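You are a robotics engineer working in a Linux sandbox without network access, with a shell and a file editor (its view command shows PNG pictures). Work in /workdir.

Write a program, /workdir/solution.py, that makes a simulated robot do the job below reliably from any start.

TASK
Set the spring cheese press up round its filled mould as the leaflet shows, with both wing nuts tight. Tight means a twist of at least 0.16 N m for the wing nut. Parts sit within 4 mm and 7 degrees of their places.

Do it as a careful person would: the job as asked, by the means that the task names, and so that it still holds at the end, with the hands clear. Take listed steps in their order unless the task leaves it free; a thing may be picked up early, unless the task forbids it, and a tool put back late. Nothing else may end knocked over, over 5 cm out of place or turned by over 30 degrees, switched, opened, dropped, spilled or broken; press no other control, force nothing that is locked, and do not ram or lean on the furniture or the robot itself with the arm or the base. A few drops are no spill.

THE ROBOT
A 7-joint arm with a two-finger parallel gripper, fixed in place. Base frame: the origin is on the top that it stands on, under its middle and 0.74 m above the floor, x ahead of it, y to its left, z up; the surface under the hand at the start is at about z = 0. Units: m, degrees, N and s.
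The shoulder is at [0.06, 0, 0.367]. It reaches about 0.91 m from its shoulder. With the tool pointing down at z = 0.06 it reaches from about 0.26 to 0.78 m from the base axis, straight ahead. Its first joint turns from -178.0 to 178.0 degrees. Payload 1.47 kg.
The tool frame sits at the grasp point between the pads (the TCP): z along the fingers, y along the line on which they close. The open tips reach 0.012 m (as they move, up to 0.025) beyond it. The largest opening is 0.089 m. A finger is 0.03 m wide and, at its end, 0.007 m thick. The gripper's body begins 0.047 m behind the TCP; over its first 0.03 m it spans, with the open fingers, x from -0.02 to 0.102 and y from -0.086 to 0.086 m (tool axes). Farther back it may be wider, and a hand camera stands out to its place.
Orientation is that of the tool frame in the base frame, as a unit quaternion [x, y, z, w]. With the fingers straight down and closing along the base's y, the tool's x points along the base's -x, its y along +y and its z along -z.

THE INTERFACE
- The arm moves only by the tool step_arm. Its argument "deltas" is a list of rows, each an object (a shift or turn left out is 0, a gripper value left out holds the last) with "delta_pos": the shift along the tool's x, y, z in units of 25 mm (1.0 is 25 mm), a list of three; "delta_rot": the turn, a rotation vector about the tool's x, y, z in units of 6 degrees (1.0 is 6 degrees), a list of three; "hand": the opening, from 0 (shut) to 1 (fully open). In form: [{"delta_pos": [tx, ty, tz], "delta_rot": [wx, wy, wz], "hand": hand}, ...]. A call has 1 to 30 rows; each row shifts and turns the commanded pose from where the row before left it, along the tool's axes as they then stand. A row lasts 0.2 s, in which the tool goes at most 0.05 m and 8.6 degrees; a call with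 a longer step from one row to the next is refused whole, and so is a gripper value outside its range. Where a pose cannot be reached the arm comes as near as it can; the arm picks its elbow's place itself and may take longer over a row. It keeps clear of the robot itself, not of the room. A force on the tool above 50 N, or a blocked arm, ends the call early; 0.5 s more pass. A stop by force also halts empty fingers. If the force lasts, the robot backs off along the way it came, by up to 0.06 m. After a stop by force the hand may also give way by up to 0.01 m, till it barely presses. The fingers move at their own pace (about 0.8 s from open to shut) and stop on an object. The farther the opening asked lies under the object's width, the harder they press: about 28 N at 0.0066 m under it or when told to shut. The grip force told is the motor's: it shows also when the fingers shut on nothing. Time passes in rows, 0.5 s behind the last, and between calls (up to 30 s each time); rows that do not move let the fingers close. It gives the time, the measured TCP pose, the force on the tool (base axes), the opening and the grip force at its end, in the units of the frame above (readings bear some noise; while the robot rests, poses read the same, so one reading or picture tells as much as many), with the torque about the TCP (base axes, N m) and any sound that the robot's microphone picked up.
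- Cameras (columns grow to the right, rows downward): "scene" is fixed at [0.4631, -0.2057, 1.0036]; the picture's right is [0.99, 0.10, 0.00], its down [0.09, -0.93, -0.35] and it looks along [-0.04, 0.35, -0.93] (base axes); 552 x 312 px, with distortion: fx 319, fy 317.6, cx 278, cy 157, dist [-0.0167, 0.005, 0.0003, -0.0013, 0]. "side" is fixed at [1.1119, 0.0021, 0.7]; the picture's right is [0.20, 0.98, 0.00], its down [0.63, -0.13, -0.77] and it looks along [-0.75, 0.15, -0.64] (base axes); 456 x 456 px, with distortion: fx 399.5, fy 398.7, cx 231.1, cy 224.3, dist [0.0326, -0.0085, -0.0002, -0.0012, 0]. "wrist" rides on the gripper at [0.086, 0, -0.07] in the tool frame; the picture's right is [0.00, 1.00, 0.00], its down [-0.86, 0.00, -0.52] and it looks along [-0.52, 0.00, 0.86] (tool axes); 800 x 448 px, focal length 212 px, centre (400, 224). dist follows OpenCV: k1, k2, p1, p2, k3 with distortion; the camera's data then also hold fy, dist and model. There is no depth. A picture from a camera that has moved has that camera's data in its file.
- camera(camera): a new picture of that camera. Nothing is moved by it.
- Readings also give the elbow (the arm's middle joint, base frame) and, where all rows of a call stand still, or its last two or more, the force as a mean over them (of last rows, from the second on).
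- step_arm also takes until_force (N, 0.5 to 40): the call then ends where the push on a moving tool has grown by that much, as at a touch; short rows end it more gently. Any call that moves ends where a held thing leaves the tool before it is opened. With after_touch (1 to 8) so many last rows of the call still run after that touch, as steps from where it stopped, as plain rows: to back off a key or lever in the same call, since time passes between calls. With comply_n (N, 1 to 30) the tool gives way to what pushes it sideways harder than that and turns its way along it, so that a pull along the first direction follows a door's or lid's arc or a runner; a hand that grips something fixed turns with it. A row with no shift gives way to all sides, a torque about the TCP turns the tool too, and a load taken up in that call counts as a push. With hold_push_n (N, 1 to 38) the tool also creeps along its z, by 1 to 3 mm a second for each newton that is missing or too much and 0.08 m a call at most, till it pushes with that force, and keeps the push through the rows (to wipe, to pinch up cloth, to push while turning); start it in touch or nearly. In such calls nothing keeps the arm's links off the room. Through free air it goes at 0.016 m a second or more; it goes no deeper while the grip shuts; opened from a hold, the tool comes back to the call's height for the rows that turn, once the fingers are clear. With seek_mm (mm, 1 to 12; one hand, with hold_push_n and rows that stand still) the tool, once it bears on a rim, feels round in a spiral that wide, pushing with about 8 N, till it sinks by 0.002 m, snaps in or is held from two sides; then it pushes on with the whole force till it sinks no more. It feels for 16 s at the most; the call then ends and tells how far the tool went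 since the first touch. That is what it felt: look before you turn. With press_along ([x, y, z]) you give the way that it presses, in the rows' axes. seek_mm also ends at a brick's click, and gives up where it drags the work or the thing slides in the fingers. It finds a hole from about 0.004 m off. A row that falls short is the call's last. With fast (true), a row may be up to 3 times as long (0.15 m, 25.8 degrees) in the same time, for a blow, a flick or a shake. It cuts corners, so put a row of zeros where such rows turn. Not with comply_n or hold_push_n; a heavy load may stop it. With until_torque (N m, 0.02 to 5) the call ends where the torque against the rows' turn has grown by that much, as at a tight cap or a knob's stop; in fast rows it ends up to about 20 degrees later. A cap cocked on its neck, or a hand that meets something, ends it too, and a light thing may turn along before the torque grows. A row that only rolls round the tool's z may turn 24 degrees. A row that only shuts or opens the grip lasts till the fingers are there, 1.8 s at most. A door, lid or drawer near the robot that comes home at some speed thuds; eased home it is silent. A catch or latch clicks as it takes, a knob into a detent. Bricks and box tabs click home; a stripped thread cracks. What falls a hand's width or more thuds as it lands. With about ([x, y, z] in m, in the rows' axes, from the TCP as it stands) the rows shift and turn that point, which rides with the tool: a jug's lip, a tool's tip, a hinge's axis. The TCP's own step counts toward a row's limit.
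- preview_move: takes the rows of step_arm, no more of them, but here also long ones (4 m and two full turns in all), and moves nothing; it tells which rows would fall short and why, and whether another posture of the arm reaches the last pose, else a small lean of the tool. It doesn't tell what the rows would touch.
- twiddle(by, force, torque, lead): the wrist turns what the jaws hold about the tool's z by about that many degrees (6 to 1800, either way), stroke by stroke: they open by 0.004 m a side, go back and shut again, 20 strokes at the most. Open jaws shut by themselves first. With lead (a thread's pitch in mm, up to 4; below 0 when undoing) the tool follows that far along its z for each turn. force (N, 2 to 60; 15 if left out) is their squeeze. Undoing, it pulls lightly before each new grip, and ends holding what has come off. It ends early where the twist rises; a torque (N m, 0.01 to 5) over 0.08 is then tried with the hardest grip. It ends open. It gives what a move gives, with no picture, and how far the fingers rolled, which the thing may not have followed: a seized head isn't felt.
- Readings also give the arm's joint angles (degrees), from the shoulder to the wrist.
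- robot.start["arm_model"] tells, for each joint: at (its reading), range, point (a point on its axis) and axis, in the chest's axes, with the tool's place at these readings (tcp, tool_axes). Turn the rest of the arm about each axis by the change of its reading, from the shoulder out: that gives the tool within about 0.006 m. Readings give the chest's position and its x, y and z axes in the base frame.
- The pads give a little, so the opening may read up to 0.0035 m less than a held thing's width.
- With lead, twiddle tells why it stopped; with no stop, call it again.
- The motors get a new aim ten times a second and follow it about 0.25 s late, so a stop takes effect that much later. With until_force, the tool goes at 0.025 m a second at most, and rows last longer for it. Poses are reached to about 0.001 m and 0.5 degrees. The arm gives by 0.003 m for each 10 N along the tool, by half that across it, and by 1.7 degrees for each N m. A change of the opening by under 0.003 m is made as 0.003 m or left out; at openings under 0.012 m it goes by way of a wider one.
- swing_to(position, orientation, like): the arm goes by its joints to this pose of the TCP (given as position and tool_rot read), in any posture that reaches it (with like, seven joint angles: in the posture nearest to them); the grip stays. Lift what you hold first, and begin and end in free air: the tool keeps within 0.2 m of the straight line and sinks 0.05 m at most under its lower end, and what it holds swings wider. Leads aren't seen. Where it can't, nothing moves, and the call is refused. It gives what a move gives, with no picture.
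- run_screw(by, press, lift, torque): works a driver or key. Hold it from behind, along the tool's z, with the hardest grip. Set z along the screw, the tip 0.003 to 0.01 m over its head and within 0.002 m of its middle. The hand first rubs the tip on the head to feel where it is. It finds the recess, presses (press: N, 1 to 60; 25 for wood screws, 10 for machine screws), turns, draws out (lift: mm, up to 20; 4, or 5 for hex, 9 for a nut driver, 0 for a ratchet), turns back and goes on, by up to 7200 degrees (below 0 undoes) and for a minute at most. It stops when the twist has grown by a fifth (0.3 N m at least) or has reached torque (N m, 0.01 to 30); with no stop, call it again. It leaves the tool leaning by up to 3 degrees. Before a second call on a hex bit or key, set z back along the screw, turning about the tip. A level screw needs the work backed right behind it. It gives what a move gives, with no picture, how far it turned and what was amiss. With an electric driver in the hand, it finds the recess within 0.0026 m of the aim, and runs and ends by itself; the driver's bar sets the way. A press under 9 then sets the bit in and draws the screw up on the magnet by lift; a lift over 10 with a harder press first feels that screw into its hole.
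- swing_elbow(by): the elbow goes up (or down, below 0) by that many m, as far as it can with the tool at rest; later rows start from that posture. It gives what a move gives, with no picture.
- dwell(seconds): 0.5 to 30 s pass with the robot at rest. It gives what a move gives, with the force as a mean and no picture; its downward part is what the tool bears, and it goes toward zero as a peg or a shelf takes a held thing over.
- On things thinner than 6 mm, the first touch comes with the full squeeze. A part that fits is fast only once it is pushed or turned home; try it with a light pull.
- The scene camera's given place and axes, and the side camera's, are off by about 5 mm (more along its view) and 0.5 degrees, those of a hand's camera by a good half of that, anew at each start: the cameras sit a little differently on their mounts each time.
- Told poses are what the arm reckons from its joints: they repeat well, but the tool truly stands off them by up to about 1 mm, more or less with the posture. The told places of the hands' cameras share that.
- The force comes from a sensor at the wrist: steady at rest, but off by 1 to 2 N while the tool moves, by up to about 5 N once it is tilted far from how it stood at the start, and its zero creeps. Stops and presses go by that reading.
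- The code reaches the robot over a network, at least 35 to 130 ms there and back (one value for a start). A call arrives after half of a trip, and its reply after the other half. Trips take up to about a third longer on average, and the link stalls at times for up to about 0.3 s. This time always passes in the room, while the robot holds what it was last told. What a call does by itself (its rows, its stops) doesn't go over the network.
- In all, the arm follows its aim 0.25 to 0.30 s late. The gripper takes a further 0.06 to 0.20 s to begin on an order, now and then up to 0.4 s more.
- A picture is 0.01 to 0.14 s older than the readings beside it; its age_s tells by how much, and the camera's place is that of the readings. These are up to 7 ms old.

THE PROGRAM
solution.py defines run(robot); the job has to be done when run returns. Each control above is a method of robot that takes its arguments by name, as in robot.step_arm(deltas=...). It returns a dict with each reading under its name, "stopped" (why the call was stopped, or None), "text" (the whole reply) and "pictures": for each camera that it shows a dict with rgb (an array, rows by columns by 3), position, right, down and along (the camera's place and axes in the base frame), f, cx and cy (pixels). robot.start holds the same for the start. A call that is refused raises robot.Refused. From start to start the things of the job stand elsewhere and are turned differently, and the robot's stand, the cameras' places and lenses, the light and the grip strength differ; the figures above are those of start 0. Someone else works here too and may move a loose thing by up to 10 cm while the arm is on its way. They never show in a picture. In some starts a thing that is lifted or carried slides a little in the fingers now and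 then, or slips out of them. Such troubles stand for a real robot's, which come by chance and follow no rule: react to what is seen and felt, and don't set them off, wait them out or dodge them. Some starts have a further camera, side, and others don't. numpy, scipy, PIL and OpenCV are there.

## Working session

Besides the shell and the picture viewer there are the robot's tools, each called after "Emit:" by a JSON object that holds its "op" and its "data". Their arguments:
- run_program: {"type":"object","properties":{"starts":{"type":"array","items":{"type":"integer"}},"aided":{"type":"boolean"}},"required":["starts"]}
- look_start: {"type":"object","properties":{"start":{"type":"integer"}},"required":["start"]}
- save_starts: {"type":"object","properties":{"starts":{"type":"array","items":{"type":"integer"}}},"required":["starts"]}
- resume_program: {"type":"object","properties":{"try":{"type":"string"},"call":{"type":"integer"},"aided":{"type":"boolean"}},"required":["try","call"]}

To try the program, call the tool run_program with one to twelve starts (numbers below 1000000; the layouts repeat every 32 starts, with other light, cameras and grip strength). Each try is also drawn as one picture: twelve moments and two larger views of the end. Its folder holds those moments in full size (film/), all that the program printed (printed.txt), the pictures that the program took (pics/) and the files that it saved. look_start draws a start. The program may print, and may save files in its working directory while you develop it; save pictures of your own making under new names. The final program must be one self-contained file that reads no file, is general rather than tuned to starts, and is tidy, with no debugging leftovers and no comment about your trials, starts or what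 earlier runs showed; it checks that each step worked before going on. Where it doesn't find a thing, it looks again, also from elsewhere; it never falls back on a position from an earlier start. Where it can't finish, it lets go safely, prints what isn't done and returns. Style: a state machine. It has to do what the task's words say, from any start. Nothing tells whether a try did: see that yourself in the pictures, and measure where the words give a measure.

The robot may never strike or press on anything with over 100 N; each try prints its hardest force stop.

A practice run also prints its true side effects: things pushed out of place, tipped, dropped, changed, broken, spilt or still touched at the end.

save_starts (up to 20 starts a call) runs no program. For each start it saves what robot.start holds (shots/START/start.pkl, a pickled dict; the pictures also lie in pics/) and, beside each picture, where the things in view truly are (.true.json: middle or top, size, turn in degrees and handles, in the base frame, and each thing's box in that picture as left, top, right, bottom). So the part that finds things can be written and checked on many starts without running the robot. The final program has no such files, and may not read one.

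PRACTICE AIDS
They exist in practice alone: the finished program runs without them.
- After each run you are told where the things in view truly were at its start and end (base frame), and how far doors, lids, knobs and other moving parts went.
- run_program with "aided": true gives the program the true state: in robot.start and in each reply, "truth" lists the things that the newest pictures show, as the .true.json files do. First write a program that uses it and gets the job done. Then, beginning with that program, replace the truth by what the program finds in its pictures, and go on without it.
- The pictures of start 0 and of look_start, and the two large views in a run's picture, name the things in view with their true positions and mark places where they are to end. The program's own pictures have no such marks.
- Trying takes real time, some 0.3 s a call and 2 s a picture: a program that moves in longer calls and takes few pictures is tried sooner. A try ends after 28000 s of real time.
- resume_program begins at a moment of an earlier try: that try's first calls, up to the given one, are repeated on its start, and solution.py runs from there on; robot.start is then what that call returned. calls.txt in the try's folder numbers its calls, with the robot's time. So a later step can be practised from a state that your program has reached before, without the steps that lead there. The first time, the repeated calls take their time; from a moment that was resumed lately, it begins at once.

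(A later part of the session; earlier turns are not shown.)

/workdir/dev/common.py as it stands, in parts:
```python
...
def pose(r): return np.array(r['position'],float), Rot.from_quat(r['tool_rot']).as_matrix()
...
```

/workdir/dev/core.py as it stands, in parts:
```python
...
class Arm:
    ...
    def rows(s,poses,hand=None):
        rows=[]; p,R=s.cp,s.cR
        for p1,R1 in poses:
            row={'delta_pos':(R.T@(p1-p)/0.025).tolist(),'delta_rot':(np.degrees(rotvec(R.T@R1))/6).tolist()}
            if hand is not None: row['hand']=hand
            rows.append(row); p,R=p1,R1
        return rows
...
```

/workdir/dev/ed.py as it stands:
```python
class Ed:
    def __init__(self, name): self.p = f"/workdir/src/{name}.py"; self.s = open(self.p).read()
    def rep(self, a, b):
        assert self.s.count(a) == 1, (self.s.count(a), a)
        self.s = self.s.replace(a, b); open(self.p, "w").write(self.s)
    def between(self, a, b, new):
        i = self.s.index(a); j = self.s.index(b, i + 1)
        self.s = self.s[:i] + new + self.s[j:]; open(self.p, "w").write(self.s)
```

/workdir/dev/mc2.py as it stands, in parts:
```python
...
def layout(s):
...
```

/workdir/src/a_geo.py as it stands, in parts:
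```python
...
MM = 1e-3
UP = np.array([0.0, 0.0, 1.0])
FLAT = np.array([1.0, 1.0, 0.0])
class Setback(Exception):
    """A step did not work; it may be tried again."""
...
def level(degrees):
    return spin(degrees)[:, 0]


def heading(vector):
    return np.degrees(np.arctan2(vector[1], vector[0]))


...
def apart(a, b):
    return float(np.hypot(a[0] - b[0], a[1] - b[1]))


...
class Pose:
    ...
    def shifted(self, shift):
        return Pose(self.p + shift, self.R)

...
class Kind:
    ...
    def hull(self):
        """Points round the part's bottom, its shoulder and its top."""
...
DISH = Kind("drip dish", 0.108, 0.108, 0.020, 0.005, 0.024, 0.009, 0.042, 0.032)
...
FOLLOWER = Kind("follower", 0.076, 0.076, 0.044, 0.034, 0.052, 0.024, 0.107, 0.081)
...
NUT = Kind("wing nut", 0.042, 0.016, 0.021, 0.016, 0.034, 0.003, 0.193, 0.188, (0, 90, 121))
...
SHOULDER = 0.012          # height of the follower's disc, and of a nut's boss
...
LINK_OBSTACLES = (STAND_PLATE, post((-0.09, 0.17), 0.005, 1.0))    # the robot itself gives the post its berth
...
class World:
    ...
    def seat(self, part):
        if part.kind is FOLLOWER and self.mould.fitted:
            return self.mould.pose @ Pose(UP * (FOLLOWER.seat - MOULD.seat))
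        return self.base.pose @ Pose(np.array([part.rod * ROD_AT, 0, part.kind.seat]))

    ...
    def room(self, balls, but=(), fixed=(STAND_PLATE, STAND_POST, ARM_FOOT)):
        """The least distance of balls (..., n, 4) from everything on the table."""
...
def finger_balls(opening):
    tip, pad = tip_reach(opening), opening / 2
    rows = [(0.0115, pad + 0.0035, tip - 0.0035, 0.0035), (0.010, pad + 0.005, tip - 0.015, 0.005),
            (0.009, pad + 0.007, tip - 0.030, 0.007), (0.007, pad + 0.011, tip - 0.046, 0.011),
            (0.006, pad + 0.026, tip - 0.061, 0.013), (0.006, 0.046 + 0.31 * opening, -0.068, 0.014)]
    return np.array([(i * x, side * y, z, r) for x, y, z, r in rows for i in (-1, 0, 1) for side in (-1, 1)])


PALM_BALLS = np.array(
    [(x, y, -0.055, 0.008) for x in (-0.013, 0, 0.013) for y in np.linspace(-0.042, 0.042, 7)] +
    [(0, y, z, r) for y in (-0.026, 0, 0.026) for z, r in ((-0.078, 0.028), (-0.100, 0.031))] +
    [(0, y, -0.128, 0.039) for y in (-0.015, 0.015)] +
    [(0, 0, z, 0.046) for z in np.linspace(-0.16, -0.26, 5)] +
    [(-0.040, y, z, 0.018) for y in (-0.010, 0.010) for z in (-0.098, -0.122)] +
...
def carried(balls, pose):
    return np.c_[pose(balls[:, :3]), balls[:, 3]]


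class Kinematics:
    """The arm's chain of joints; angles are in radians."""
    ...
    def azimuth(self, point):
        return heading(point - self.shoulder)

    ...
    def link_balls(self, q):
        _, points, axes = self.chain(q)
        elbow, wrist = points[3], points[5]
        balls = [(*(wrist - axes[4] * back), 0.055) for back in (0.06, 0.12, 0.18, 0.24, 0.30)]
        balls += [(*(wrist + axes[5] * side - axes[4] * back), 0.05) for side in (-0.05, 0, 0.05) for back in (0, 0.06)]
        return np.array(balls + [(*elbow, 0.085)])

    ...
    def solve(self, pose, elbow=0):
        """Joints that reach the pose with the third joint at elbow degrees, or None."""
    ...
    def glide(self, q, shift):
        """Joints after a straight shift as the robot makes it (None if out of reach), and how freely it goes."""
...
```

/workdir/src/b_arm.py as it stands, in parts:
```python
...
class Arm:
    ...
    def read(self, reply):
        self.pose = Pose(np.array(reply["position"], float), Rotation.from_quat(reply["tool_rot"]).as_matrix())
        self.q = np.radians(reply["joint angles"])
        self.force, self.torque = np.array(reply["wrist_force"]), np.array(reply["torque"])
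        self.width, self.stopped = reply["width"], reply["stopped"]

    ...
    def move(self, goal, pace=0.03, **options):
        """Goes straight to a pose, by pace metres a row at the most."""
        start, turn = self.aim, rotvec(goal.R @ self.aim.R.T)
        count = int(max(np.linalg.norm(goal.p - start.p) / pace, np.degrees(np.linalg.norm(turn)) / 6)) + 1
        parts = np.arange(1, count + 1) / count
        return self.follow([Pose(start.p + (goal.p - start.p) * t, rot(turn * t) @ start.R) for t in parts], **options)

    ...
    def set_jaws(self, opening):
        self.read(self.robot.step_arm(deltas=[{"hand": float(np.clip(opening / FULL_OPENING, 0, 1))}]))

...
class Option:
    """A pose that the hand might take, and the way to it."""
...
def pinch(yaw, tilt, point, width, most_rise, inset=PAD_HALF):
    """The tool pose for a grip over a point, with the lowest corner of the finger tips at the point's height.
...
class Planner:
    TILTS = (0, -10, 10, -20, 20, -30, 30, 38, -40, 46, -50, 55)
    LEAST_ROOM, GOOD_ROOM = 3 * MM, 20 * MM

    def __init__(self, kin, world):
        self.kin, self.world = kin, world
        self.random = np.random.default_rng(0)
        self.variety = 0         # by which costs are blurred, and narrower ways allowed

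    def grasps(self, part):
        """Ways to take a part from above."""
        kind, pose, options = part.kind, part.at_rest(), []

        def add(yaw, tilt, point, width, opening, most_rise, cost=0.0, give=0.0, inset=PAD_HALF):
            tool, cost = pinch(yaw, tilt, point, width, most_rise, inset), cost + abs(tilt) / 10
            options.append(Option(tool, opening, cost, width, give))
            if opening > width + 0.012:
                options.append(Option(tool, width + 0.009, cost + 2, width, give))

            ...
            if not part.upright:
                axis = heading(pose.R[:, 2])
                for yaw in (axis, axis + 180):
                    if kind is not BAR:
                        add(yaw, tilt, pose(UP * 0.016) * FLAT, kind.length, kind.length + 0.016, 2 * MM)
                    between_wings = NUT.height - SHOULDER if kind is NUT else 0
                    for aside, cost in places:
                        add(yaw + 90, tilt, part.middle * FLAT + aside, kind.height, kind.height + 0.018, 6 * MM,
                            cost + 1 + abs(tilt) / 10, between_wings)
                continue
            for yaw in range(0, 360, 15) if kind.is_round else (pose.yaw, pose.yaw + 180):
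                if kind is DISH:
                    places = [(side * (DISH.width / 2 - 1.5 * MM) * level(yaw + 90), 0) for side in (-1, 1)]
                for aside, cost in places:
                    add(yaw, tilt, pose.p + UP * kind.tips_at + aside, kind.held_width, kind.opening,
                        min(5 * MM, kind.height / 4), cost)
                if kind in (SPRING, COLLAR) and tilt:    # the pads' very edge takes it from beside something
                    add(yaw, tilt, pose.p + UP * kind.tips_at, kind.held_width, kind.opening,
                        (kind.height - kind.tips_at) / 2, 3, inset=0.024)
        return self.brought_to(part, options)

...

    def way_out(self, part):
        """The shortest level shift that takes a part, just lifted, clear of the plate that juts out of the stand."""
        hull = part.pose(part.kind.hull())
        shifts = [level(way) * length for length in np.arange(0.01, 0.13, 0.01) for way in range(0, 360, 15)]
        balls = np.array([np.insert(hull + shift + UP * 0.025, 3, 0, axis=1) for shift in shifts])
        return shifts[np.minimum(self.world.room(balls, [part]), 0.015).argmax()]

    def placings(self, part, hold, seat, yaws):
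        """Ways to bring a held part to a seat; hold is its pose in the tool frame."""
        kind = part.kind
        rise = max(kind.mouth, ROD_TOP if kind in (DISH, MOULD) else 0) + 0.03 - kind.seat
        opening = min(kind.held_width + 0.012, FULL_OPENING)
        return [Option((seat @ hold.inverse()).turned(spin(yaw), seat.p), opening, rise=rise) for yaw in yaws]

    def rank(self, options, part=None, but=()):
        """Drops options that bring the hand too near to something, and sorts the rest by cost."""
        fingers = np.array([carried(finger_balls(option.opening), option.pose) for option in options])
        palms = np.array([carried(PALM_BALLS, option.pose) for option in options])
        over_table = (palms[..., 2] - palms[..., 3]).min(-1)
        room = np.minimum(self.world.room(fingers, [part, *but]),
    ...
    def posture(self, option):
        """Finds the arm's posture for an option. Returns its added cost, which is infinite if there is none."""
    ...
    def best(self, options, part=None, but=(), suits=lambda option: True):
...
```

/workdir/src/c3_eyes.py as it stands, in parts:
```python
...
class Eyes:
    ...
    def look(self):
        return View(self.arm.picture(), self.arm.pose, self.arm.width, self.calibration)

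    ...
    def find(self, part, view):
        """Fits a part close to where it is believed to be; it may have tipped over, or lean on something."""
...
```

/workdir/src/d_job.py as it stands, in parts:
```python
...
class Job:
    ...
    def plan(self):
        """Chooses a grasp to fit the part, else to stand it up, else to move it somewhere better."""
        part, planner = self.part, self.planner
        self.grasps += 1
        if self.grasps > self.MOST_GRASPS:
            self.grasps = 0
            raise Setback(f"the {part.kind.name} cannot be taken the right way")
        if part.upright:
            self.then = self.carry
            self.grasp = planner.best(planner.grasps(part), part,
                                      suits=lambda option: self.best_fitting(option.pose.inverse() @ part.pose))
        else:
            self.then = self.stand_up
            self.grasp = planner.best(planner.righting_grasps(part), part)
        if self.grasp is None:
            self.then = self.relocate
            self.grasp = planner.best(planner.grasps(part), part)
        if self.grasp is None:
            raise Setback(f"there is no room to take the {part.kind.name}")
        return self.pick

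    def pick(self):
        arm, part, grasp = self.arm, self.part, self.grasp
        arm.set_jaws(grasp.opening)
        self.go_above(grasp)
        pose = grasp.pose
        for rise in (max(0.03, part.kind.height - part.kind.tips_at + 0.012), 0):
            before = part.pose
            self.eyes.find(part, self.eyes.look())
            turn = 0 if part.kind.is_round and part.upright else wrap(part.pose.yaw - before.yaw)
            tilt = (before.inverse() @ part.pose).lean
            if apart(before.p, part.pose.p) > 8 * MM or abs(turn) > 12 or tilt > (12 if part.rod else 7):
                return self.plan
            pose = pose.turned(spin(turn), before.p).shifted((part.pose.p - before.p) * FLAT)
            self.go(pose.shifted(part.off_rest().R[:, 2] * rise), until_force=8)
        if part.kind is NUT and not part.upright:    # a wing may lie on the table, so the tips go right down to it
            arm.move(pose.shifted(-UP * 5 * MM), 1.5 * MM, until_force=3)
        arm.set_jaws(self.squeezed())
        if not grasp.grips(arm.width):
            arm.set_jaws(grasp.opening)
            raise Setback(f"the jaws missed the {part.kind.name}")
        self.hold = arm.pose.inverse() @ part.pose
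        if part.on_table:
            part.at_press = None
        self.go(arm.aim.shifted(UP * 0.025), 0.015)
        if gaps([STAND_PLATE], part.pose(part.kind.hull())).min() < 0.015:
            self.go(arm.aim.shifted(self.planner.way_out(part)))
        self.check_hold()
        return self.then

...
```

```bash
sleep 120; cat /tmp/mc2.out; ps aux | grep mc2 | head
```

```text
2 drip dish [0.11 0.17] r 0.18 az 73 room 0.043 plate -0.065 options 0
4 collar [0.34 0.28] r 0.4 az 45 room 0.005 plate 0.206 options 0
6 follower [ 0.85 -0.38] r 0.875 az -26 room 0.112 plate 0.719 options 512
6 follower [ 0.88 -0.28] r 0.869 az -19 room 0.062 plate 0.724 options 360
6 follower [ 0.91 -0.35] r 0.915 az -22 room 0.091 plate 0.764 options 416
6 follower [ 0.84 -0.41] r 0.882 az -28 room 0.108 plate 0.722 options 528
6 follower [ 0.86 -0.38] r 0.885 az -26 room 0.105 plate 0.728 options 502
6 follower [ 0.84 -0.26] r 0.822 az -18 room 0.014 plate 0.679 options 222
6 follower [ 0.83 -0.4 ] r 0.862 az -27 room 0.107 plate 0.703 options 530
6 follower [ 0.83 -0.38] r 0.857 az -26 room 0.098 plate 0.7 options 524
6 follower [ 0.89 -0.34] r 0.895 az -23 room 0.106 plate 0.744 options 442
6 follower [ 0.92 -0.33] r 0.923 az -21 room 0.09 plate 0.774 options 384
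8 drip dish [0.11 0.15] r 0.16 az 72 room 0.082 plate -0.075 options 0
8 drip dish [0.11 0.16] r 0.167 az 73 room 0.075 plate -0.07 options 0
12 mould [0.3  0.81] r 0.841 az 73 room 0.022 plate 0.572 options 256
12 mould [0.28 0.83] r 0.86 az 75 room 0.059 plate 0.591 options 273
12 follower [0.07 0.23] r 0.229 az 88 room 0.136 plate -0.024 options 1
22 wing nut [ 0.32 -0.8 ] r 0.838 az -72 room 0.126 plate 0.676 options 86
22 wing nut [ 0.34 -0.71] r 0.767 az -68 room 0.159 plate 0.604 options 80
22 wing nut [ 0.33 -0.81] r 0.85 az -72 room 0.117 plate 0.689 options 80
22 wing nut [ 0.38 -0.73] r 0.796 az -67 room 0.132 plate 0.633 options 88
28 follower [0.87 0.32] r 0.865 az 21 room 0.074 plate 0.699 options 481
28 follower [0.86 0.32] r 0.865 az 22 room 0.068 plate 0.696 options 473
28 follower [0.85 0.41] r 0.887 az 27 room 0.029 plate 0.701 options 285
28 follower [0.8  0.42] r 0.85 az 30 room 0.06 plate 0.655 options 442
[(('collar', False), 1), (('collar', True), 191), (('cross bar', 'under'), 1), (('cross bar', True), 192), (('drip dish', 'under'), 17), (('drip dish', False), 3), (('drip dish', True), 189), (('follower', False), 15), (('follower', True), 177), (('mould', False), 2), (('mould', True), 190), (('spring', True), 192), (('wing nut', False), 4), (('wing nut', True), 188)] 674
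1 follower [ 0.41 -0.79] r 0.866 az -66 room 0.053 plate 0.683 options 403
1 follower [ 0.38 -0.78] r 0.848 az -68 room 0.068 plate 0.666 options 476
1 follower [ 0.49 -0.75] r 0.866 az -60 room 0.095 plate 0.682 options 384
3 collar [0.53 0.29] r 0.553 az 31 room 0.007 plate 0.392 options 0
3 wing nut [0.43 0.27] r 0.461 az 35 room 0.004 plate 0.283 options 0
5 wing nut [ 0.84 -0.25] r 0.821 az -18 room 0.13 plate 0.689 options 84
7 spring [0.64 0.39] r 0.699 az 34 room 0.006 plate 0.525 options 10
7 spring [0.68 0.41] r 0.744 az 33 room 0.049 plate 0.571 options 198
11 wing nut [ 0.77 -0.33] r 0.785 az -25 room 0.114 plate 0.66 options 76
11 wing nut [ 0.76 -0.33] r 0.774 az -25 room 0.125 plate 0.649 options 84
15 drip dish [0.11 0.15] r 0.163 az 71 room 0.127 plate -0.071 options 0
17 follower [0.84 0.35] r 0.858 az 24 room 0.08 plate 0.682 options 520
17 cross bar [0.51 0.2 ] r 0.494 az 24 room 0.013 plate 0.269 options 0
19 follower [0.42 0.8 ] r 0.872 az 66 room 0.07 plate 0.607 options 456
19 follower [0.38 0.79] r 0.854 az 68 room 0.039 plate 0.588 options 361
19 wing nut [0.64 0.64] r 0.861 az 47 room 0.259 plate 0.652 options 88
25 drip dish [0.11 0.18] r 0.191 az 76 room 0.098 plate -0.065 options 0
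25 drip dish [0.1  0.19] r 0.192 az 80 room 0.096 plate -0.067 options 0
25 drip dish [0.11 0.16] r 0.172 az 72 room 0.107 plate -0.071 options 0
25 drip dish [0.11 0.18] r 0.189 az 74 room 0.1 plate -0.059 options 0
25 cross bar [0.43 0.17] r 0.413 az 25 room 0.01 plate 0.19 options 0
27 collar [ 0.34 -0.81] r 0.862 az -71 room 0.193 plate 0.708 options 1008
31 follower [0.15 0.1 ] r 0.138 az 50 room 0.133 plate -0.025 options 0
31 follower [0.12 0.09] r 0.112 az 55 room 0.157 plate -0.049 options 0
[(('collar', False), 2), (('collar', True), 190), (('cross bar', False), 2), (('cross bar', True), 190), (('drip dish', 'under'), 18), (('drip dish', False), 5), (('drip dish', True), 187), (('follower', 'under'), 1), (('follower', False), 8), (('follower', True), 184), (('mould', True), 192), (('spring', False), 2), (('spring', True), 190), (('wing nut', False), 5), (('wing nut', True), 187)] 697
agent    16133  0.0  0.0   4320  2644 ?        S    11:52   0:00 grep mc2
```

```bash
cd /workdir; python3 - <<'E'
import sys; sys.path.insert(0,'dev')
from ed import Ed
b=Ed('b_arm')
b.between('    def way_out(self','    def placings(self','''    def way_out(self, part):
        """The shortest level shift that brings a part within easy reach, and clear of the stand's jutting plate."""
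        shifts = [level(way) * length for length in np.arange(0.01, 0.13, 0.01) for way in range(0, 360, 15)]
        balls = np.array([np.insert(part.pose(part.kind.hull()) + shift, 3, 0, axis=1) for shift in shifts])
        too_far = [max(0, apart(part.pose.p + shift, self.kin.shoulder) - self.EASY_REACH) for shift in shifts]
        return shifts[np.argmax(np.minimum(self.world.room(balls, [part]), 0.015) - too_far)]

    def best_drag(self, part):
        """How to set the finger tips on the follower's disc, or in the dish, and draw that along its way out."""
        if part.kind not in (FOLLOWER, DISH):
            return None
        shift, opening = self.way_out(part), 0.03
        aside, height = (0.031, SHOULDER) if part.kind is FOLLOWER else (0.038, DISH.height)
        point = part.pose.p + level(heading(shift)) * aside + UP * (height + 5 * MM)
        options = [Option(pinch(heading(shift) + turn, tilt, point, opening, 0), opening, abs(tilt) / 10)
                   for turn in (0, -20, 20, 180, 160, 200) for tilt in (*self.TILTS, 62)]
        return self.best(options, suits=lambda option: self.best([Option(option.pose.shifted(shift), opening)], part))

''')
b.rep('''    LEAST_ROOM, GOOD_ROOM = 3 * MM, 20 * MM
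''','''    LEAST_ROOM, GOOD_ROOM = 3 * MM, 20 * MM
    EASY_REACH = 0.81
''')
b.rep('''                            cost + 1 + abs(tilt) / 10, between_wings)
                continue
''','''                            cost + 1 + abs(tilt) / 10, between_wings)
                for yaw in range(0, 360, 30) if part.rod else ():    # askew, the jaws turn it as they shut
                    span = max(kind.length, kind.height)
                    add(yaw, tilt, part.middle * FLAT, span, span + 0.016, 2 * MM, 12, span - 0.012)
                continue
''')
d=Ed('d_job')
d.between('''        if self.grasp is None:
            raise Setback(f"there is no room to take''','''        arm, part, grasp = self.arm, self.part, self.grasp
        arm.set_jaws(grasp.opening)''','''        if self.grasp is None:
            self.then = self.drag
            self.grasp = planner.best_drag(part)
        if self.grasp is None:
            raise Setback(f"there is no room to take the {part.kind.name}")
        return self.approach

    def approach(self):
        """Comes down to the part in two stages, with a look before each."""
''')
d.rep('''        if part.kind is NUT and not part.upright:    # a wing may lie on the table, so the tips go right down to it
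            arm.move(pose.shifted(-UP * 5 * MM), 1.5 * MM, until_force=3)
''','''        return self.drag if self.then == self.drag else self.pick

    def drag(self):
        """Draws the part over the table, to where the jaws can get round it."""
        arm, part = self.arm, self.part
        arm.shift(-UP * 0.024, MM, until_force=4)
        start = arm.pose.p
        arm.shift(self.planner.way_out(part), 4 * MM, until_force=15)
        part.pose = part.pose.shifted((arm.pose.p - start) * FLAT)
        arm.shift(UP * self.grasp.rise)
        self.eyes.find(part, self.eyes.look())
        return self.plan

    def pick(self):
        arm, part, grasp = self.arm, self.part, self.grasp
        if part.kind is NUT and not part.upright:    # a wing may lie on the table, so the tips go right down to it
            arm.shift(-UP * 5 * MM, 1.5 * MM, until_force=3)
''')
d.rep('"""Chooses a grasp to fit the part, else to stand it up, else to move it somewhere better."""','"""Chooses a grasp to fit the part, else to stand it up, else a way to move it somewhere better."""')
E
sed -n '/def plan/,/def relocate/p' src/d_job.py
cat > dev/b27.py <<'E'
import sys; sys.argv = ["", "0"]
exec(open("/workdir/dev/mc2.py").read().split("if __name__")[0])
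for s, i, xy in [(6,2,(.85,-.38)),(6,2,(.88,-.28)),(6,2,(.84,-.41)),(6,2,(.86,-.38)),(6,2,(.84,-.26)),(6,2,(.89,-.34)),(6,2,(.91,-.35)),(28,2,(.87,.32)),(28,2,(.85,.41)),(1,2,(.41,-.79)),(19,2,(.42,.8)),(2,0,(.11,.17)),(8,0,(.11,.15)),(25,0,(.11,.18)),(25,0,(.1,.19)),(31,2,(.15,.1)),(31,2,(.12,.09)),(12,2,(.07,.23)),(22,8,(.32,-.8)),(22,8,(.34,-.71)),(22,9,(.34,-.71)),(11,8,(.77,-.33)),(11,9,(.77,-.33)),(7,4,(.68,.41)),(7,5,(.68,.41))]:
    st, w, T = layout(s); kin = Kinematics(st); pl = Planner(kin, w)
    for p in w.steps[:i]: p.pose = w.seat(p); p.fitted = True
    part = w.steps[i]; part.pose = Pose(np.array([*xy, part.pose.p[2]]), part.pose.R); t0 = time.time()
    g = pl.best(pl.grasps(part), part); o = pl.best_drag(part)
    print(s, part.kind.name, xy, "lean", round(part.pose.lean), "r", round(apart(part.pose.p, kin.shoulder), 3), "grasp", g and round(g.cost), "way", pl.way_out(part), "drag", o and (round(180 - o.pose.lean), round(o.pose.yaw), round(o.cost)), round(time.time() - t0, 1))
E
cd dev; python3 b27.py
```

```text
    def plan(self):
        """Chooses a grasp to fit the part, else to stand it up, else a way to move it somewhere better."""
        part, planner = self.part, self.planner
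        self.grasps += 1
        if self.grasps > self.MOST_GRASPS:
            self.grasps = 0
            raise Setback(f"the {part.kind.name} cannot be taken the right way")
        if part.upright:
            self.then = self.carry
            self.grasp = planner.best(planner.grasps(part), part,
                                      suits=lambda option: self.best_fitting(option.pose.inverse() @ part.pose))
        else:
            self.then = self.stand_up
            self.grasp = planner.best(planner.righting_grasps(part), part)
        if self.grasp is None:
            self.then = self.relocate
            self.grasp = planner.best(planner.grasps(part), part)
        if self.grasp is None:
            self.then = self.drag
            self.grasp = planner.best_drag(part)
        if self.grasp is None:
            raise Setback(f"there is no room to take the {part.kind.name}")
        return self.approach

    def approach(self):
        """Comes down to the part in two stages, with a look before each."""
        arm, part, grasp = self.arm, self.part, self.grasp
        arm.set_jaws(grasp.opening)
        self.go_above(grasp)
        pose = grasp.pose
        for rise in (max(0.03, part.kind.height - part.kind.tips_at + 0.012), 0):
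            before = part.pose
            self.eyes.find(part, self.eyes.look())
            turn = 0 if part.kind.is_round and part.upright else wrap(part.pose.yaw - before.yaw)
            tilt = (before.inverse() @ part.pose).lean
            if apart(before.p, part.pose.p) > 8 * MM or abs(turn) > 12 or tilt > (12 if part.rod else 7):
                return self.plan
            pose = pose.turned(spin(turn), before.p).shifted((part.pose.p - before.p) * FLAT)
            self.go(pose.shifted(part.off_rest().R[:, 2] * rise), until_force=8)
        return self.drag if self.then == self.drag else self.pick

    def drag(self):
        """Draws the part over the table, to where the jaws can get round it."""
        arm, part = self.arm, self.part
        arm.shift(-UP * 0.024, MM, until_force=4)
        start = arm.pose.p
        arm.shift(self.planner.way_out(part), 4 * MM, until_force=15)
        part.pose = part.pose.shifted((arm.pose.p - start) * FLAT)
        arm.shift(UP * self.grasp.rise)
        self.eyes.find(part, self.eyes.look())
        return self.plan

    def pick(self):
        arm, part, grasp = self.arm, self.part, self.grasp
        if part.kind is NUT and not part.upright:    # a wing may lie on the table, so the tips go right down to it
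            arm.shift(-UP * 5 * MM, 1.5 * MM, until_force=3)
        arm.set_jaws(self.squeezed())
        if not grasp.grips(arm.width):
            arm.set_jaws(grasp.opening)
            raise Setback(f"the jaws missed the {part.kind.name}")
        self.hold = arm.pose.inverse() @ part.pose
        if part.on_table:
            part.at_press = None
        self.go(arm.aim.shifted(UP * 0.025), 0.015)
        if gaps([STAND_PLATE], part.pose(part.kind.hull())).min() < 0.015:
            self.go(arm.aim.shifted(self.planner.way_out(part)))
        self.check_hold()
        return self.then

    def relocate(self):
6 follower (0.85, -0.38) lean 0 r 0.877 grasp None way [-0.06  0.03  0.  ] drag None 0.7
6 follower (0.88, -0.28) lean 0 r 0.867 grasp None way [-0.07 -0.02  0.  ] drag None 0.3
6 follower (0.84, -0.41) lean 0 r 0.881 grasp None way [-0.06  0.06  0.  ] drag None 0.6
6 follower (0.86, -0.38) lean 0 r 0.886 grasp None way [-0.07  0.04  0.  ] drag None 0.6
6 follower (0.84, -0.26) lean 0 r 0.822 grasp None way [-0.04 -0.04  0.  ] drag None 0.2
6 follower (0.89, -0.34) lean 0 r 0.897 grasp None way [-0.08  0.04  0.  ] drag None 0.5
6 follower (0.91, -0.35) lean 0 r 0.919 grasp None way [-0.12  0.03  0.  ] drag None 0.2
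28 follower (0.87, 0.32) lean 0 r 0.871 grasp None way [-0.07  0.    0.  ] drag None 0.9
28 follower (0.85, 0.41) lean 0 r 0.89 grasp None way [-0.09 -0.02  0.  ] drag None 0.6
1 follower (0.41, -0.79) lean 0 r 0.864 grasp None way [0.   0.06 0.  ] drag None 1.0
19 follower (0.42, 0.8) lean 0 r 0.877 grasp None way [-0.02 -0.07  0.  ] drag None 0.7
2 drip dish (0.11, 0.17) lean 0 r 0.177 grasp None way [ 0.1  -0.03  0.  ] drag None 0.2
8 drip dish (0.11, 0.15) lean 0 r 0.158 grasp None way [0.1 0.  0. ] drag None 0.2
25 drip dish (0.11, 0.18) lean 0 r 0.187 grasp None way [0.1 0.  0. ] drag None 0.2
25 drip dish (0.1, 0.19) lean 0 r 0.194 grasp None way [0.11 0.   0.  ] drag None 0.2
31 follower (0.15, 0.1) lean 0 r 0.135 grasp 10 way [0.04 0.   0.  ] drag None 0.3
31 follower (0.12, 0.09) lean 0 r 0.108 grasp None way [0.07 0.   0.  ] drag None 0.1
12 follower (0.07, 0.23) lean 0 r 0.23 grasp 9 way [0.01 0.04 0.  ] drag None 0.3
22 wing nut (0.32, -0.8) lean 90 r 0.841 grasp 4 way [0.03 0.05 0.  ] drag None 0.2
22 wing nut (0.34, -0.71) lean 90 r 0.763 grasp None way [0.02 0.   0.  ] drag None 0.2
22 wing nut (0.34, -0.71) lean 90 r 0.763 grasp 15 way [0.01 0.   0.  ] drag None 0.5
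11 wing nut (0.77, -0.33) lean 90 r 0.783 grasp 5 way [0.01 0.   0.  ] drag None 0.1
11 wing nut (0.77, -0.33) lean 90 r 0.783 grasp 15 way [0.01 0.   0.  ] drag None 0.7
7 spring (0.68, 0.41) lean 0 r 0.743 grasp None way [0.01 0.   0.  ] drag None 0.3
7 spring (0.68, 0.41) lean 0 r 0.743 grasp None way [0.01 0.   0.  ] drag None 0.3
```

```bash
cd /workdir/dev; cat > b28.py <<'E'
import sys; sys.argv = ["", "0"]
exec(open("/workdir/dev/mc2.py").read().split("if __name__")[0])
np.set_printoptions(precision=3)
for s, i, xy in [(6,2,(.85,-.38)),(1,2,(.41,-.79)),(2,0,(.11,.17)),(8,0,(.11,.15)),(31,2,(.12,.09))]:
    st, w, T = layout(s); kin = Kinematics(st); pl = Planner(kin, w)
    for p in w.steps[:i]: p.pose = w.seat(p); p.fitted = True
    part = w.steps[i]; part.pose = Pose(np.array([*xy, part.pose.p[2]]), part.pose.R); t0 = time.time()
    shift, opening = pl.way_out(part), 0.03
    aside, height = (0.031, SHOULDER) if part.kind is FOLLOWER else (0.038, DISH.height)
    point = part.pose.p + level(heading(shift)) * aside + UP * (height + 5 * MM)
    print(s, part.kind.name, kin.shoulder)
    for turn, tilts in ((180, (46, 55, 62, 68)),) if xy[0] > .3 else ((0, (-20, -30, -40, -50)), (180, (20, 30, 46, 55))):
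      for tilt in tilts:
        o = Option(pinch(heading(shift) + turn, tilt, point, opening, 0), opening)
        f = carried(finger_balls(opening), o.pose); p = carried(PALM_BALLS, o.pose)
        q = kin.solve(o.pose, 0)
        print("  ", turn, tilt, "fingers", round(w.room(f), 4), "palm", round(w.room(p), 4), "table", round((p[:, 2] - p[:, 3]).min(), 4), "wrist", round(np.linalg.norm(o.pose(-0.247 * UP) - kin.shoulder), 3), "tcp", round(np.linalg.norm(o.pose.p - kin.shoulder), 3), q is not None and np.degrees(q).round(), q is not None and round(kin.glide(q, UP * .1)[1], 3), pl.posture(o))
E
python3 b28.py; sed -n '/def toward/,/def glide/p' ../src/b_arm.py ../src/a_geo.py
```

```text
6 follower [0.06  0.    0.367]
   180 46 fingers 0.0034 palm 0.0407 table 0.0656 wrist 0.679 tcp 0.899 [-27.  90.   0.  38. -21.   7.  23.] 0.033 inf
   180 55 fingers 0.0058 palm 0.0221 table 0.0487 wrist 0.659 tcp 0.895 False False inf
   180 62 fingers 0.0062 palm 0.0075 table 0.0344 wrist 0.649 tcp 0.893 [-20.  99.   0.  33.  33. -16. -28.] 0 inf
   180 68 fingers 0.0061 palm -0.0047 table 0.0217 wrist 0.645 tcp 0.891 False False inf
1 follower [ 0.06  -0.     0.367]
   180 46 fingers 0.0034 palm 0.0587 table 0.0656 wrist 0.689 tcp 0.89 [-63.  88.   0.  35. -55.  23.  72.] 0.03 inf
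   180 55 fingers 0.0058 palm 0.047 table 0.0487 wrist 0.673 tcp 0.887 [-64.  86.   0.  40. -85.  21. 101.] 0.041 inf
   180 62 fingers 0.0062 palm 0.0312 table 0.0344 wrist 0.666 tcp 0.885 [ -62.   85.    0.   43. -105.   25.  120.] 0.046 inf
   180 68 fingers 0.0061 palm 0.0183 table 0.0217 wrist 0.664 tcp 0.883 [ -61.   85.    0.   45. -118.   30.  133.] 0.051 inf
2 drip dish [0.06  0.    0.367]
   0 -20 fingers -0.0205 palm 0.0012 table 0.0703 wrist 0.229 tcp 0.362 [ 59.   7.   0. 171.  69.  21.   5.] 0 inf
   0 -30 fingers -0.0181 palm 0.0087 table 0.052 wrist 0.262 tcp 0.362 [ 45.  11.   0. 167.  57.  31.   4.] 0.071 1.4059815142202026
   0 -40 fingers -0.015 palm 0.0207 table 0.0322 wrist 0.298 tcp 0.363 [ 35.  17.   0. 161.  48.  41.   2.] 0.104 0.9644333795765342
   0 -50 fingers -0.0114 palm 0.0021 table 0.0116 wrist 0.337 tcp 0.365 [ 27.  25.   0. 153.  42.  51.   1.] 0.135 0.7384102239172795
   180 20 fingers -0.0205 palm 0.0012 table 0.0923 wrist 0.229 tcp 0.362 False False inf
   180 30 fingers -0.0181 palm 0.0087 table 0.0868 wrist 0.262 tcp 0.362 False False inf
   180 46 fingers -0.0129 palm 0.01 table 0.0736 wrist 0.321 tcp 0.364 False False 2.5279726079918188
   180 55 fingers -0.0095 palm 0.0002 table 0.0567 wrist 0.357 tcp 0.366 False False inf
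8 drip dish [0.06  0.    0.367]
   0 -20 fingers -0.0152 palm 0.0078 table 0.0703 wrist 0.239 tcp 0.357 [ 57.   7.   0. 172.  54.  21.   3.] 0.047 inf
   0 -30 fingers -0.0127 palm 0.0205 table 0.052 wrist 0.277 tcp 0.358 [ 45.  12.   0. 166.  42.  32.   4.] 0.082 1.2190225661836944
   0 -40 fingers -0.0096 palm 0.0284 table 0.0322 wrist 0.318 tcp 0.36 [ 37.  18.   0. 158.  35.  43.   3.] 0.121 0.8247756057521881
   0 -50 fingers -0.0059 palm 0.0231 table 0.0116 wrist 0.359 tcp 0.362 [ 32.  27.   0. 149.  30.  53.   3.] 0.144 0.695399120458422
   180 20 fingers -0.0152 palm 0.0078 table 0.0923 wrist 0.239 tcp 0.357 False False inf
   180 30 fingers -0.0127 palm 0.0205 table 0.0868 wrist 0.277 tcp 0.358 False False 3.4187494355366077
   180 46 fingers -0.0074 palm 0.0417 table 0.0736 wrist 0.342 tcp 0.361 False False 2.791887251045207
   180 55 fingers -0.0038 palm 0.0374 table 0.0567 wrist 0.379 tcp 0.363 False False 2.649298708650808
31 follower [ 0.06  -0.     0.367]
   0 -20 fingers -0.0122 palm 0.0079 table 0.0623 wrist 0.212 tcp 0.345 [ 46.   8.   0. 176.  57.  17. -11.] 0 inf
   0 -30 fingers -0.0097 palm 0.0225 table 0.044 wrist 0.256 tcp 0.346 [ 32.  12.   0. 170.  35.  28.  -3.] 0.072 1.3934343902660467
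   0 -40 fingers -0.0066 palm 0.0345 table 0.0242 wrist 0.3 tcp 0.347 [ 25.  19.   0. 162.  26.  39.  -1.] 0.12 0.8350657521306953
   0 -50 fingers -0.0029 palm 0.0287 table 0.0036 wrist 0.344 tcp 0.35 [ 21.  27.   0. 153.  21.  50.  -0.] 0.143 0.6995086219337847
   180 20 fingers -0.0122 palm 0.0079 table 0.0843 wrist 0.212 tcp 0.345 False False inf
   180 30 fingers -0.0097 palm 0.0178 table 0.0788 wrist 0.256 tcp 0.346 False False 3.6216504821006366
   180 46 fingers -0.0044 palm 0.0374 table 0.0656 wrist 0.327 tcp 0.349 False False 2.8703152447300613
   180 55 fingers -0.0008 palm 0.0139 table 0.0487 wrist 0.366 tcp 0.351 False False 2.70218358872495
    def toward(self, q, pose, weights=1.0):
        """One least-motion step toward a pose: new joints, the error before it, and the Jacobian."""
        now, points, axes = self.chain(q)
        error = np.r_[pose.p - now.p, self.TURN_SCALE * rotvec(pose.R @ now.R.T)]
        J = np.vstack([np.cross(axes, now.p - points).T, self.TURN_SCALE * axes.T]) * weights
        step = weights * (J.T @ np.linalg.solve(J @ J.T + 2e-5 * np.eye(6), error))
        step *= min(1, 0.4 / (np.abs(step).max() + 1e-9))
        low, high = np.minimum(self.limits[:, 0] + 0.06, q), np.maximum(self.limits[:, 1] - 0.06, q)
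        return np.clip(q + step, low, high), np.linalg.norm(error), J

    def solve(self, pose, elbow=0):
        """Joints that reach the pose with the third joint at elbow degrees, or None."""
        azimuth = self.azimuth(pose.p)
        roll = wrap(azimuth - heading(np.cross(UP, pose.R[:, 1])))
        q = np.radians(np.clip([azimuth - 0.8 * elbow, 25, elbow, 115, 0, 40, roll], -170, 170))
        for _ in range(40):
            q, error, _ = self.toward(q, pose, np.array([1, 1, 0, 1, 0.5, 1, 1]))
            if error < 0.3 * MM:
                return q
        return None

    def glide(self, q, shift):
```

```bash
cd /workdir; cat runs/04[3-9]*/printed.txt runs/05[01]*/printed.txt | sort | uniq -c | sort -rn | head -40; ls -d runs/04[3-9]* runs/05[01]* | wc -l
cd dev; cat > b28.py <<'E'
import sys; sys.argv = ["", "0"]
exec(open("/workdir/dev/mc2.py").read().split("if __name__")[0])
np.set_printoptions(precision=3)
for s, i, xy in [(6,2,(.85,-.38)),(1,2,(.41,-.79)),(28,2,(.87,.32)),(19,2,(.42,.8))]:
    st, w, T = layout(s); kin = Kinematics(st); pl = Planner(kin, w)
    for p in w.steps[:i]: p.pose = w.seat(p); p.fitted = True
    part = w.steps[i]; home = part.pose.p; part.pose = Pose(np.array([*xy, part.pose.p[2]]), part.pose.R); t0 = time.time()
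    shift, opening = pl.way_out(part), 0.03
    aside, height = (0.031, SHOULDER) if part.kind is FOLLOWER else (0.038, DISH.height)
    point = part.pose.p + level(heading(shift)) * aside + UP * (height + 5 * MM)
    print(s, part.kind.name, "home", home, "base", w.base.pose.p, kin.azimuth(w.base.pose.p), kin.azimuth(part.pose.p))
    for turn, tilts in ((180, (30, 38, 46, 55)),):
      for tilt in tilts:
        o = Option(pinch(kin.azimuth(part.pose.p), tilt, point, opening, 0), opening)
        for elbow in (0, 60, -60):
          q = kin.solve(o.pose, elbow)
          if q is None: continue
          lb = kin.link_balls(q)
          print("  ", tilt, elbow, np.degrees(q).round(), round(kin.glide(q, UP * .1)[1], 3), w.room(lb[:, None], fixed=LINK_OBSTACLES), lb[[0, 4, -1], 2])
E
python3 b28.py
```

```text
     42 The press is set up, and both wing nuts are tight.
     11 choose: the drip dish is not in sight
      7 stand_up: the wing nut is not where it was
      7 plan: there is no room to take the follower
      7 plan: there is no room to take the cross bar
      6 stand_up: the held thing left the tool; the commanded pose is now the measured one
      5 pick: the drip dish is not where it was
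      4 pick: the spring is not where it was
      4 pick: the jaws missed the wing nut
      4 carry: the cross bar has slipped
      2 survey: there is no clear way for the arm
      2 stand_up: the wing nut has slipped
      2 pick: the wing nut is not where it was
      2 pick: the jaws missed the follower
      2 pick: the follower is not where it was
      2 carry: the held thing left the tool; the commanded pose is now the measured one
      2 [28, -7, 1, 123, 0, 63, -34]
      2 Not done: drip dish not fitted, mould not fitted, follower not fitted, cross bar not fitted, spring not fitted, spring not fitted, collar not fitted, collar not fitted, wing nut not fitted, wing nut not fitted, wing nut not tight, wing nut not tight
      1 plan: there is no room to take the drip dish
      1 plan: the wing nut cannot be taken the right way
      1 pick: the mould is not where it was
      1 pick: the cross bar is not where it was
      1 pick: the collar is not where it was
      1 pick: the arm finds no way there
      1 pick: stopped in row 2: the held thing left the tool; the commanded pose is now the measured one
      1 ok  [ 78.  35. -84. 138. -82. -32.  31.] [77.7, 38.8, -85.1, 137.2, -82.0, -35.1, 33.2] 100.7
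      1 ok  [ 73.  31. -76. 136. -74. -22.  25.] [71.8, 28.5, -73.9, 137.2, -71.7, -20.2, 21.3] 98.0
      1 ok  [ 70.  28. -70. 135. -69. -16.  21.] [70.3, 28.3, -70.9, 136.1, -67.2, -16.6, 19.2] 94.9
      1 ok  [ 68.  27. -67. 135. -66. -13.  18.] [67.4, 26.6, -67.0, 134.4, -67.4, -12.6, 19.7] 93.8
      1 ok  [  88.   44. -101.  141.  -99.  -51.   44.] [88.3, 42.6, -101.2, 140.9, -99.3, -49.5, 44.4] 99.5
      1 ok  [  88.   44. -101.  141.  -99.  -51.   44.] [87.9, 42.7, -100.9, 140.8, -99.2, -49.7, 44.8] 96.4
      1 ok  [  88.   44. -101.  141.  -99.  -51.   44.] [87.7, 42.6, -100.8, 140.8, -99.3, -49.8, 44.3] 101.9
      1 choose: the wing nut is not in sight
      1 carry: the spring has slipped
      1 carry: the drip dish has slipped
      1 [array([0.465, 0.086, 0.238]), array([0.505, 0.086, 0.223]), array([0.54 , 0.086, 0.214]), array([0.569, 0.086, 0.21 ]), array([0.589, 0.086, 0.211]), array([0.602, 0.086, 0.215]), array([0.605, 0.089, 0.222]), array([0.6  , 0.096, 0.233]), array([0.586, 0.109, 0.247]), array([0.563, 0.127, 0.265]), array([0.532, 0.151, 0.287]), array([0.492, 0.179, 0.313]), array([0.445, 0.211, 0.342])]
      1 [90, 47, -114, 128, -113, -65, 59]
      1 [67, 31, -85, 127, -83, -28, 7]
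      1 [108, 61, -135, 147, -132, -89, 70]
      1 [-58, 0, 4, 123, -17, 56, 51]
49
6 follower home [ 0.825 -0.324  0.   ] base [ 0.481 -0.226  0.   ] -28.226886519206992 -25.688367044640415
   46 0 [-26.  90.   0.  39.  -1.   5.   1.] 0.037 [-0.007  0.023  0.053  0.067  0.103 -0.006 -0.043  0.016 -0.002  0.058  0.047  0.072] [0.199 0.35  0.317]
   46 60 [-42. 101.  60.  30. -92.  22.  30.] 0.022 [-0.054 -0.     0.053  0.059  0.091  0.024 -0.005  0.003 -0.049  0.014 -0.006  0.061] [0.194 0.292 0.284]
   46 -60 [ -9. 101. -60.  30.  92.  22. -30.] 0.022 [0.042 0.066 0.043 0.049 0.083 0.006 0.006 0.052 0.047 0.08  0.093 0.058] [0.193 0.292 0.284]
   55 0 [-25.  91.   0.  44.   2. -10.  -2.] 0.049 [-0.003  0.021  0.031  0.047  0.088 -0.026 -0.038  0.008  0.002  0.045  0.035  0.069] [0.165 0.335 0.311]
   55 60 [ -45.  103.   60.   32. -117.   13.   52.] 0.023 [-0.039  0.008  0.057  0.065  0.098  0.024 -0.001 -0.009 -0.034 -0.022 -0.021  0.065] [0.173 0.28  0.276]
   55 -60 [ -6. 103. -60.  32. 116.  13. -51.] 0.023 [0.046 0.057 0.046 0.053 0.088 0.025 0.001 0.066 0.051 0.069 0.087 0.06 ] [0.172 0.28  0.276]
1 follower home [ 0.412 -0.71   0.   ] base [ 0.276 -0.425  0.   ] -63.026391360039035 -66.0873392850888
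   38 0 [-65.  88.   0.  36.  -2.  18.   2.] 0.029 [-0.013  0.022  0.075  0.094  0.125  0.019 -0.004  0.016 -0.008  0.044  0.028  0.089] [0.227 0.363 0.323]
   38 60 [-79.  99.  60.  28. -82.  32.  23.] 0.018 [-0.023  0.009  0.064  0.103  0.131  0.046  0.025  0.017 -0.018  0.016 -0.019  0.084] [0.219 0.308 0.295]
   38 -60 [-51.  99. -60.  28.  80.  31. -20.] 0.018 [ 0.011  0.038  0.036  0.038  0.07   0.003 -0.031  0.033  0.016  0.076  0.065  0.066] [0.218 0.307 0.295]
   46 0 [-66.  85.   0.  49.  -8.   1.   9.] 0.056 [-0.039  0.011  0.07   0.094  0.131  0.006 -0.016 -0.007 -0.034  0.022  0.011  0.103] [0.203 0.368 0.341]
   46 60 [ -87.   98.   60.   40. -103.   23.   42.] 0.04 [-0.019  0.021  0.076  0.128  0.159  0.047  0.034  0.008 -0.014 -0.017 -0.036  0.111] [0.201 0.303 0.299]
   46 -60 [-43.  99. -60.  40. 101.  22. -38.] 0.039 [ 0.028  0.055  0.028  0.039  0.078 -0.006 -0.003  0.038  0.033  0.082  0.078  0.069] [0.199 0.302 0.298]
   55 0 [-64.  87.   0.  52.   7. -14.  -5.] 0.061 [-0.023  0.007  0.045  0.067  0.109 -0.027 -0.029 -0.012 -0.018  0.025  0.024  0.092] [0.168 0.349 0.33 ]
   55 60 [ -90.  100.   60.   41. -129.   16.   64.] 0.035 [-0.003  0.033  0.085  0.136  0.167  0.043  0.032  0.01   0.002 -0.024 -0.009  0.118] [0.185 0.293 0.292]
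   55 -60 [-41. 100. -60.  40. 125.  14. -59.] 0.033 [ 0.037  0.047  0.022  0.036  0.078  0.012 -0.007  0.049  0.042  0.083  0.08   0.067] [0.18  0.289 0.289]
28 follower home [0.807 0.338 0.   ] base [0.471 0.254 0.   ] 31.72635364802225 21.563197626944085
   46 0 [22. 88.  0. 43. -5.  3.  5.] 0.045 [-0.027  0.006  0.061  0.12   0.158  0.045  0.026  0.011 -0.022  0.007 -0.029  0.133] [0.201 0.358 0.327]
   46 60 [  4. 100.  60.  34. -98.  23.  36.] 0.03 [ 0.021  0.044  0.09   0.143  0.199  0.084  0.073  0.041  0.026  0.001 -0.016  0.151] [0.197 0.297 0.291]
   46 -60 [ 41. 100. -60.  34.  95.  22. -32.] 0.03 [-0.023  0.006  0.029  0.03   0.065 -0.001 -0.043  0.017 -0.018  0.053  0.031  0.091] [0.195 0.296 0.29 ]
   55 0 [ 24.  89.   0.  47.   8. -12.  -7.] 0.052 [-0.046 -0.011  0.046  0.105  0.138  0.017  0.008 -0.013 -0.041  0.004 -0.017  0.123] [0.167 0.341 0.318]
   55 60 [   1.  101.   60.   36. -123.   14.   58.] 0.028 [0.039 0.06  0.102 0.153 0.208 0.086 0.076 0.05  0.044 0.014 0.019 0.161] [0.179 0.286 0.283]
   55 -60 [ 44. 102. -60.  35. 119.  13. -53.] 0.027 [-0.007  0.02   0.005  0.012  0.055 -0.018 -0.026  0.016 -0.002  0.053  0.033  0.084] [0.175 0.283 0.28 ]
19 follower home [0.409 0.699 0.   ] base [0.262 0.43  0.   ] 64.8425170710975 65.77493455947666
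   46 0 [66. 90.  0. 38.  2.  5. -2.] 0.035 [-0.049  0.007  0.057  0.067  0.101  0.009 -0.01  -0.007 -0.044  0.02   0.003  0.066] [0.199 0.348 0.314]
   46 60 [ 50. 102.  60.  28. -90.  22.  28.] 0.02 [-0.016  0.021  0.048  0.049  0.079  0.049  0.036  0.007 -0.011 -0.016 -0.036  0.051] [0.193 0.291 0.282]
   46 -60 [ 81. 101. -60.  28.  92.  22. -30.] 0.02 [-0.006  0.029  0.053  0.055  0.085 -0.018 -0.034  0.014 -0.001  0.056  0.046  0.053] [0.193 0.291 0.283]
   55 0 [ 65.  91.   0.  44.  -5. -10.   4.] 0.047 [-0.043  0.001  0.036  0.048  0.086  0.005 -0.001 -0.027 -0.038 -0.    -0.002  0.062] [0.165 0.334 0.309]
   55 60 [  47.  103.   60.   31. -114.   12.   49.] 0.022 [ 0.005  0.038  0.05   0.053  0.084  0.053  0.043  0.014  0.01  -0.025 -0.011  0.053] [0.171 0.278 0.274]
   55 -60 [ 84. 103. -60.  31. 116.  13. -52.] 0.022 [ 0.016  0.046  0.057  0.061  0.092 -0.016 -0.006  0.023  0.021  0.055  0.053  0.057] [0.173 0.279 0.275]
```

```bash
cd /workdir/dev; cat > b28.py <<'E'
import sys; sys.argv = ["", "0"]
exec(open("/workdir/dev/mc2.py").read().split("if __name__")[0])
np.set_printoptions(precision=3)
for s, i, xy in [(6,2,(.85,-.38)),(6,2,(.88,-.28)),(6,2,(.83,-.38)),(6,2,(.84,-.26)),(1,2,(.41,-.79)),(1,2,(.38,-.78)),(28,2,(.87,.32)),(28,2,(.8,.42)),(19,2,(.42,.8)),(19,2,(.38,.79)),(17,2,(.84,.35))]:
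    st, w, T = layout(s); kin = Kinematics(st); pl = Planner(kin, w)
    for p in w.steps[:i]: p.pose = w.seat(p); p.fitted = True
    part = w.steps[i]; home = part.pose.p; part.pose = Pose(np.array([*xy, part.pose.p[2]]), part.pose.R); t0 = time.time()
    az = kin.azimuth(part.pose.p); rows = []
    for turn in (0, -25, 25):
      point = part.pose.p - level(az + turn) * 0.031 + UP * 0.017
      for tilt in (30, 38, 46, 55, 62):
        o = Option(pinch(az + turn, tilt, point, 0.03, 0), 0.03)
        if not pl.rank([o]): continue
        for elbow in (0, 30, -30, 60, -60, 80, -80):
          q = kin.solve(o.pose, elbow)
          if q is None: continue
          fr = kin.glide(q, UP * .1)[1]; q2 = kin.glide(q, -level(az + turn) * 0.05)[0]
          if q2 is None or fr < 0.02: continue
          room = min(w.room(kin.link_balls(q), fixed=LINK_OBSTACLES), w.room(kin.link_balls(q2), fixed=LINK_OBSTACLES))
          rows.append((round(room, 3), turn, tilt, elbow, round(fr, 3)))
    print(s, xy, round(apart(part.pose.p, kin.shoulder), 3), [tuple(map(float, r)) for r in sorted(rows)[::-1][:3]])
E
python3 b28.py
```

```text
6 (0.85, -0.38) 0.877 [(0.021, -25.0, 62.0, -60.0, 0.037), (0.003, -25.0, 62.0, 60.0, 0.034), (0.001, 0.0, 55.0, -60.0, 0.023)]
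6 (0.88, -0.28) 0.867 [(0.021, 25.0, 55.0, 0.0, 0.037), (0.017, 25.0, 55.0, -30.0, 0.04), (0.009, 25.0, 55.0, 30.0, 0.04)]
6 (0.83, -0.38) 0.859 [(0.038, 0.0, 55.0, -30.0, 0.025), (0.029, -25.0, 46.0, -30.0, 0.045), (0.027, -25.0, 46.0, 0.0, 0.037)]
6 (0.84, -0.26) 0.822 [(0.033, 25.0, 46.0, 0.0, 0.059), (0.03, 25.0, 46.0, -30.0, 0.071), (0.022, 25.0, 46.0, -60.0, 0.084)]
1 (0.41, -0.79) 0.864 [(0.012, 0.0, 55.0, -30.0, 0.024), (0.01, -25.0, 46.0, -30.0, 0.034), (0.004, -25.0, 55.0, -60.0, 0.046)]
1 (0.38, -0.78) 0.843 [(-0.001, 25.0, 46.0, 80.0, 0.053), (-0.001, 25.0, 46.0, 30.0, 0.065), (-0.002, -25.0, 46.0, -30.0, 0.065)]
28 (0.87, 0.32) 0.871 [(0.034, 25.0, 62.0, 60.0, 0.049), (0.03, 0.0, 55.0, 30.0, 0.022), (0.023, 0.0, 55.0, 60.0, 0.03)]
28 (0.8, 0.42) 0.851 [(0.031, -25.0, 46.0, 0.0, 0.047), (0.03, 0.0, 55.0, -30.0, 0.027), (0.024, -25.0, 46.0, -30.0, 0.057)]
19 (0.42, 0.8) 0.877 [(-0.008, 25.0, 62.0, 60.0, 0.036), (-0.012, 0.0, 55.0, -60.0, 0.022), (-0.021, 0.0, 55.0, -80.0, 0.028)]
19 (0.38, 0.79) 0.852 [(-0.022, 25.0, 46.0, 60.0, 0.046), (-0.023, 25.0, 46.0, 80.0, 0.044), (-0.026, 25.0, 46.0, 30.0, 0.055)]
17 (0.84, 0.35) 0.855 [(0.036, 25.0, 62.0, -30.0, 0.064), (0.034, 25.0, 55.0, 80.0, 0.045), (0.032, 25.0, 46.0, 80.0, 0.041)]
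```

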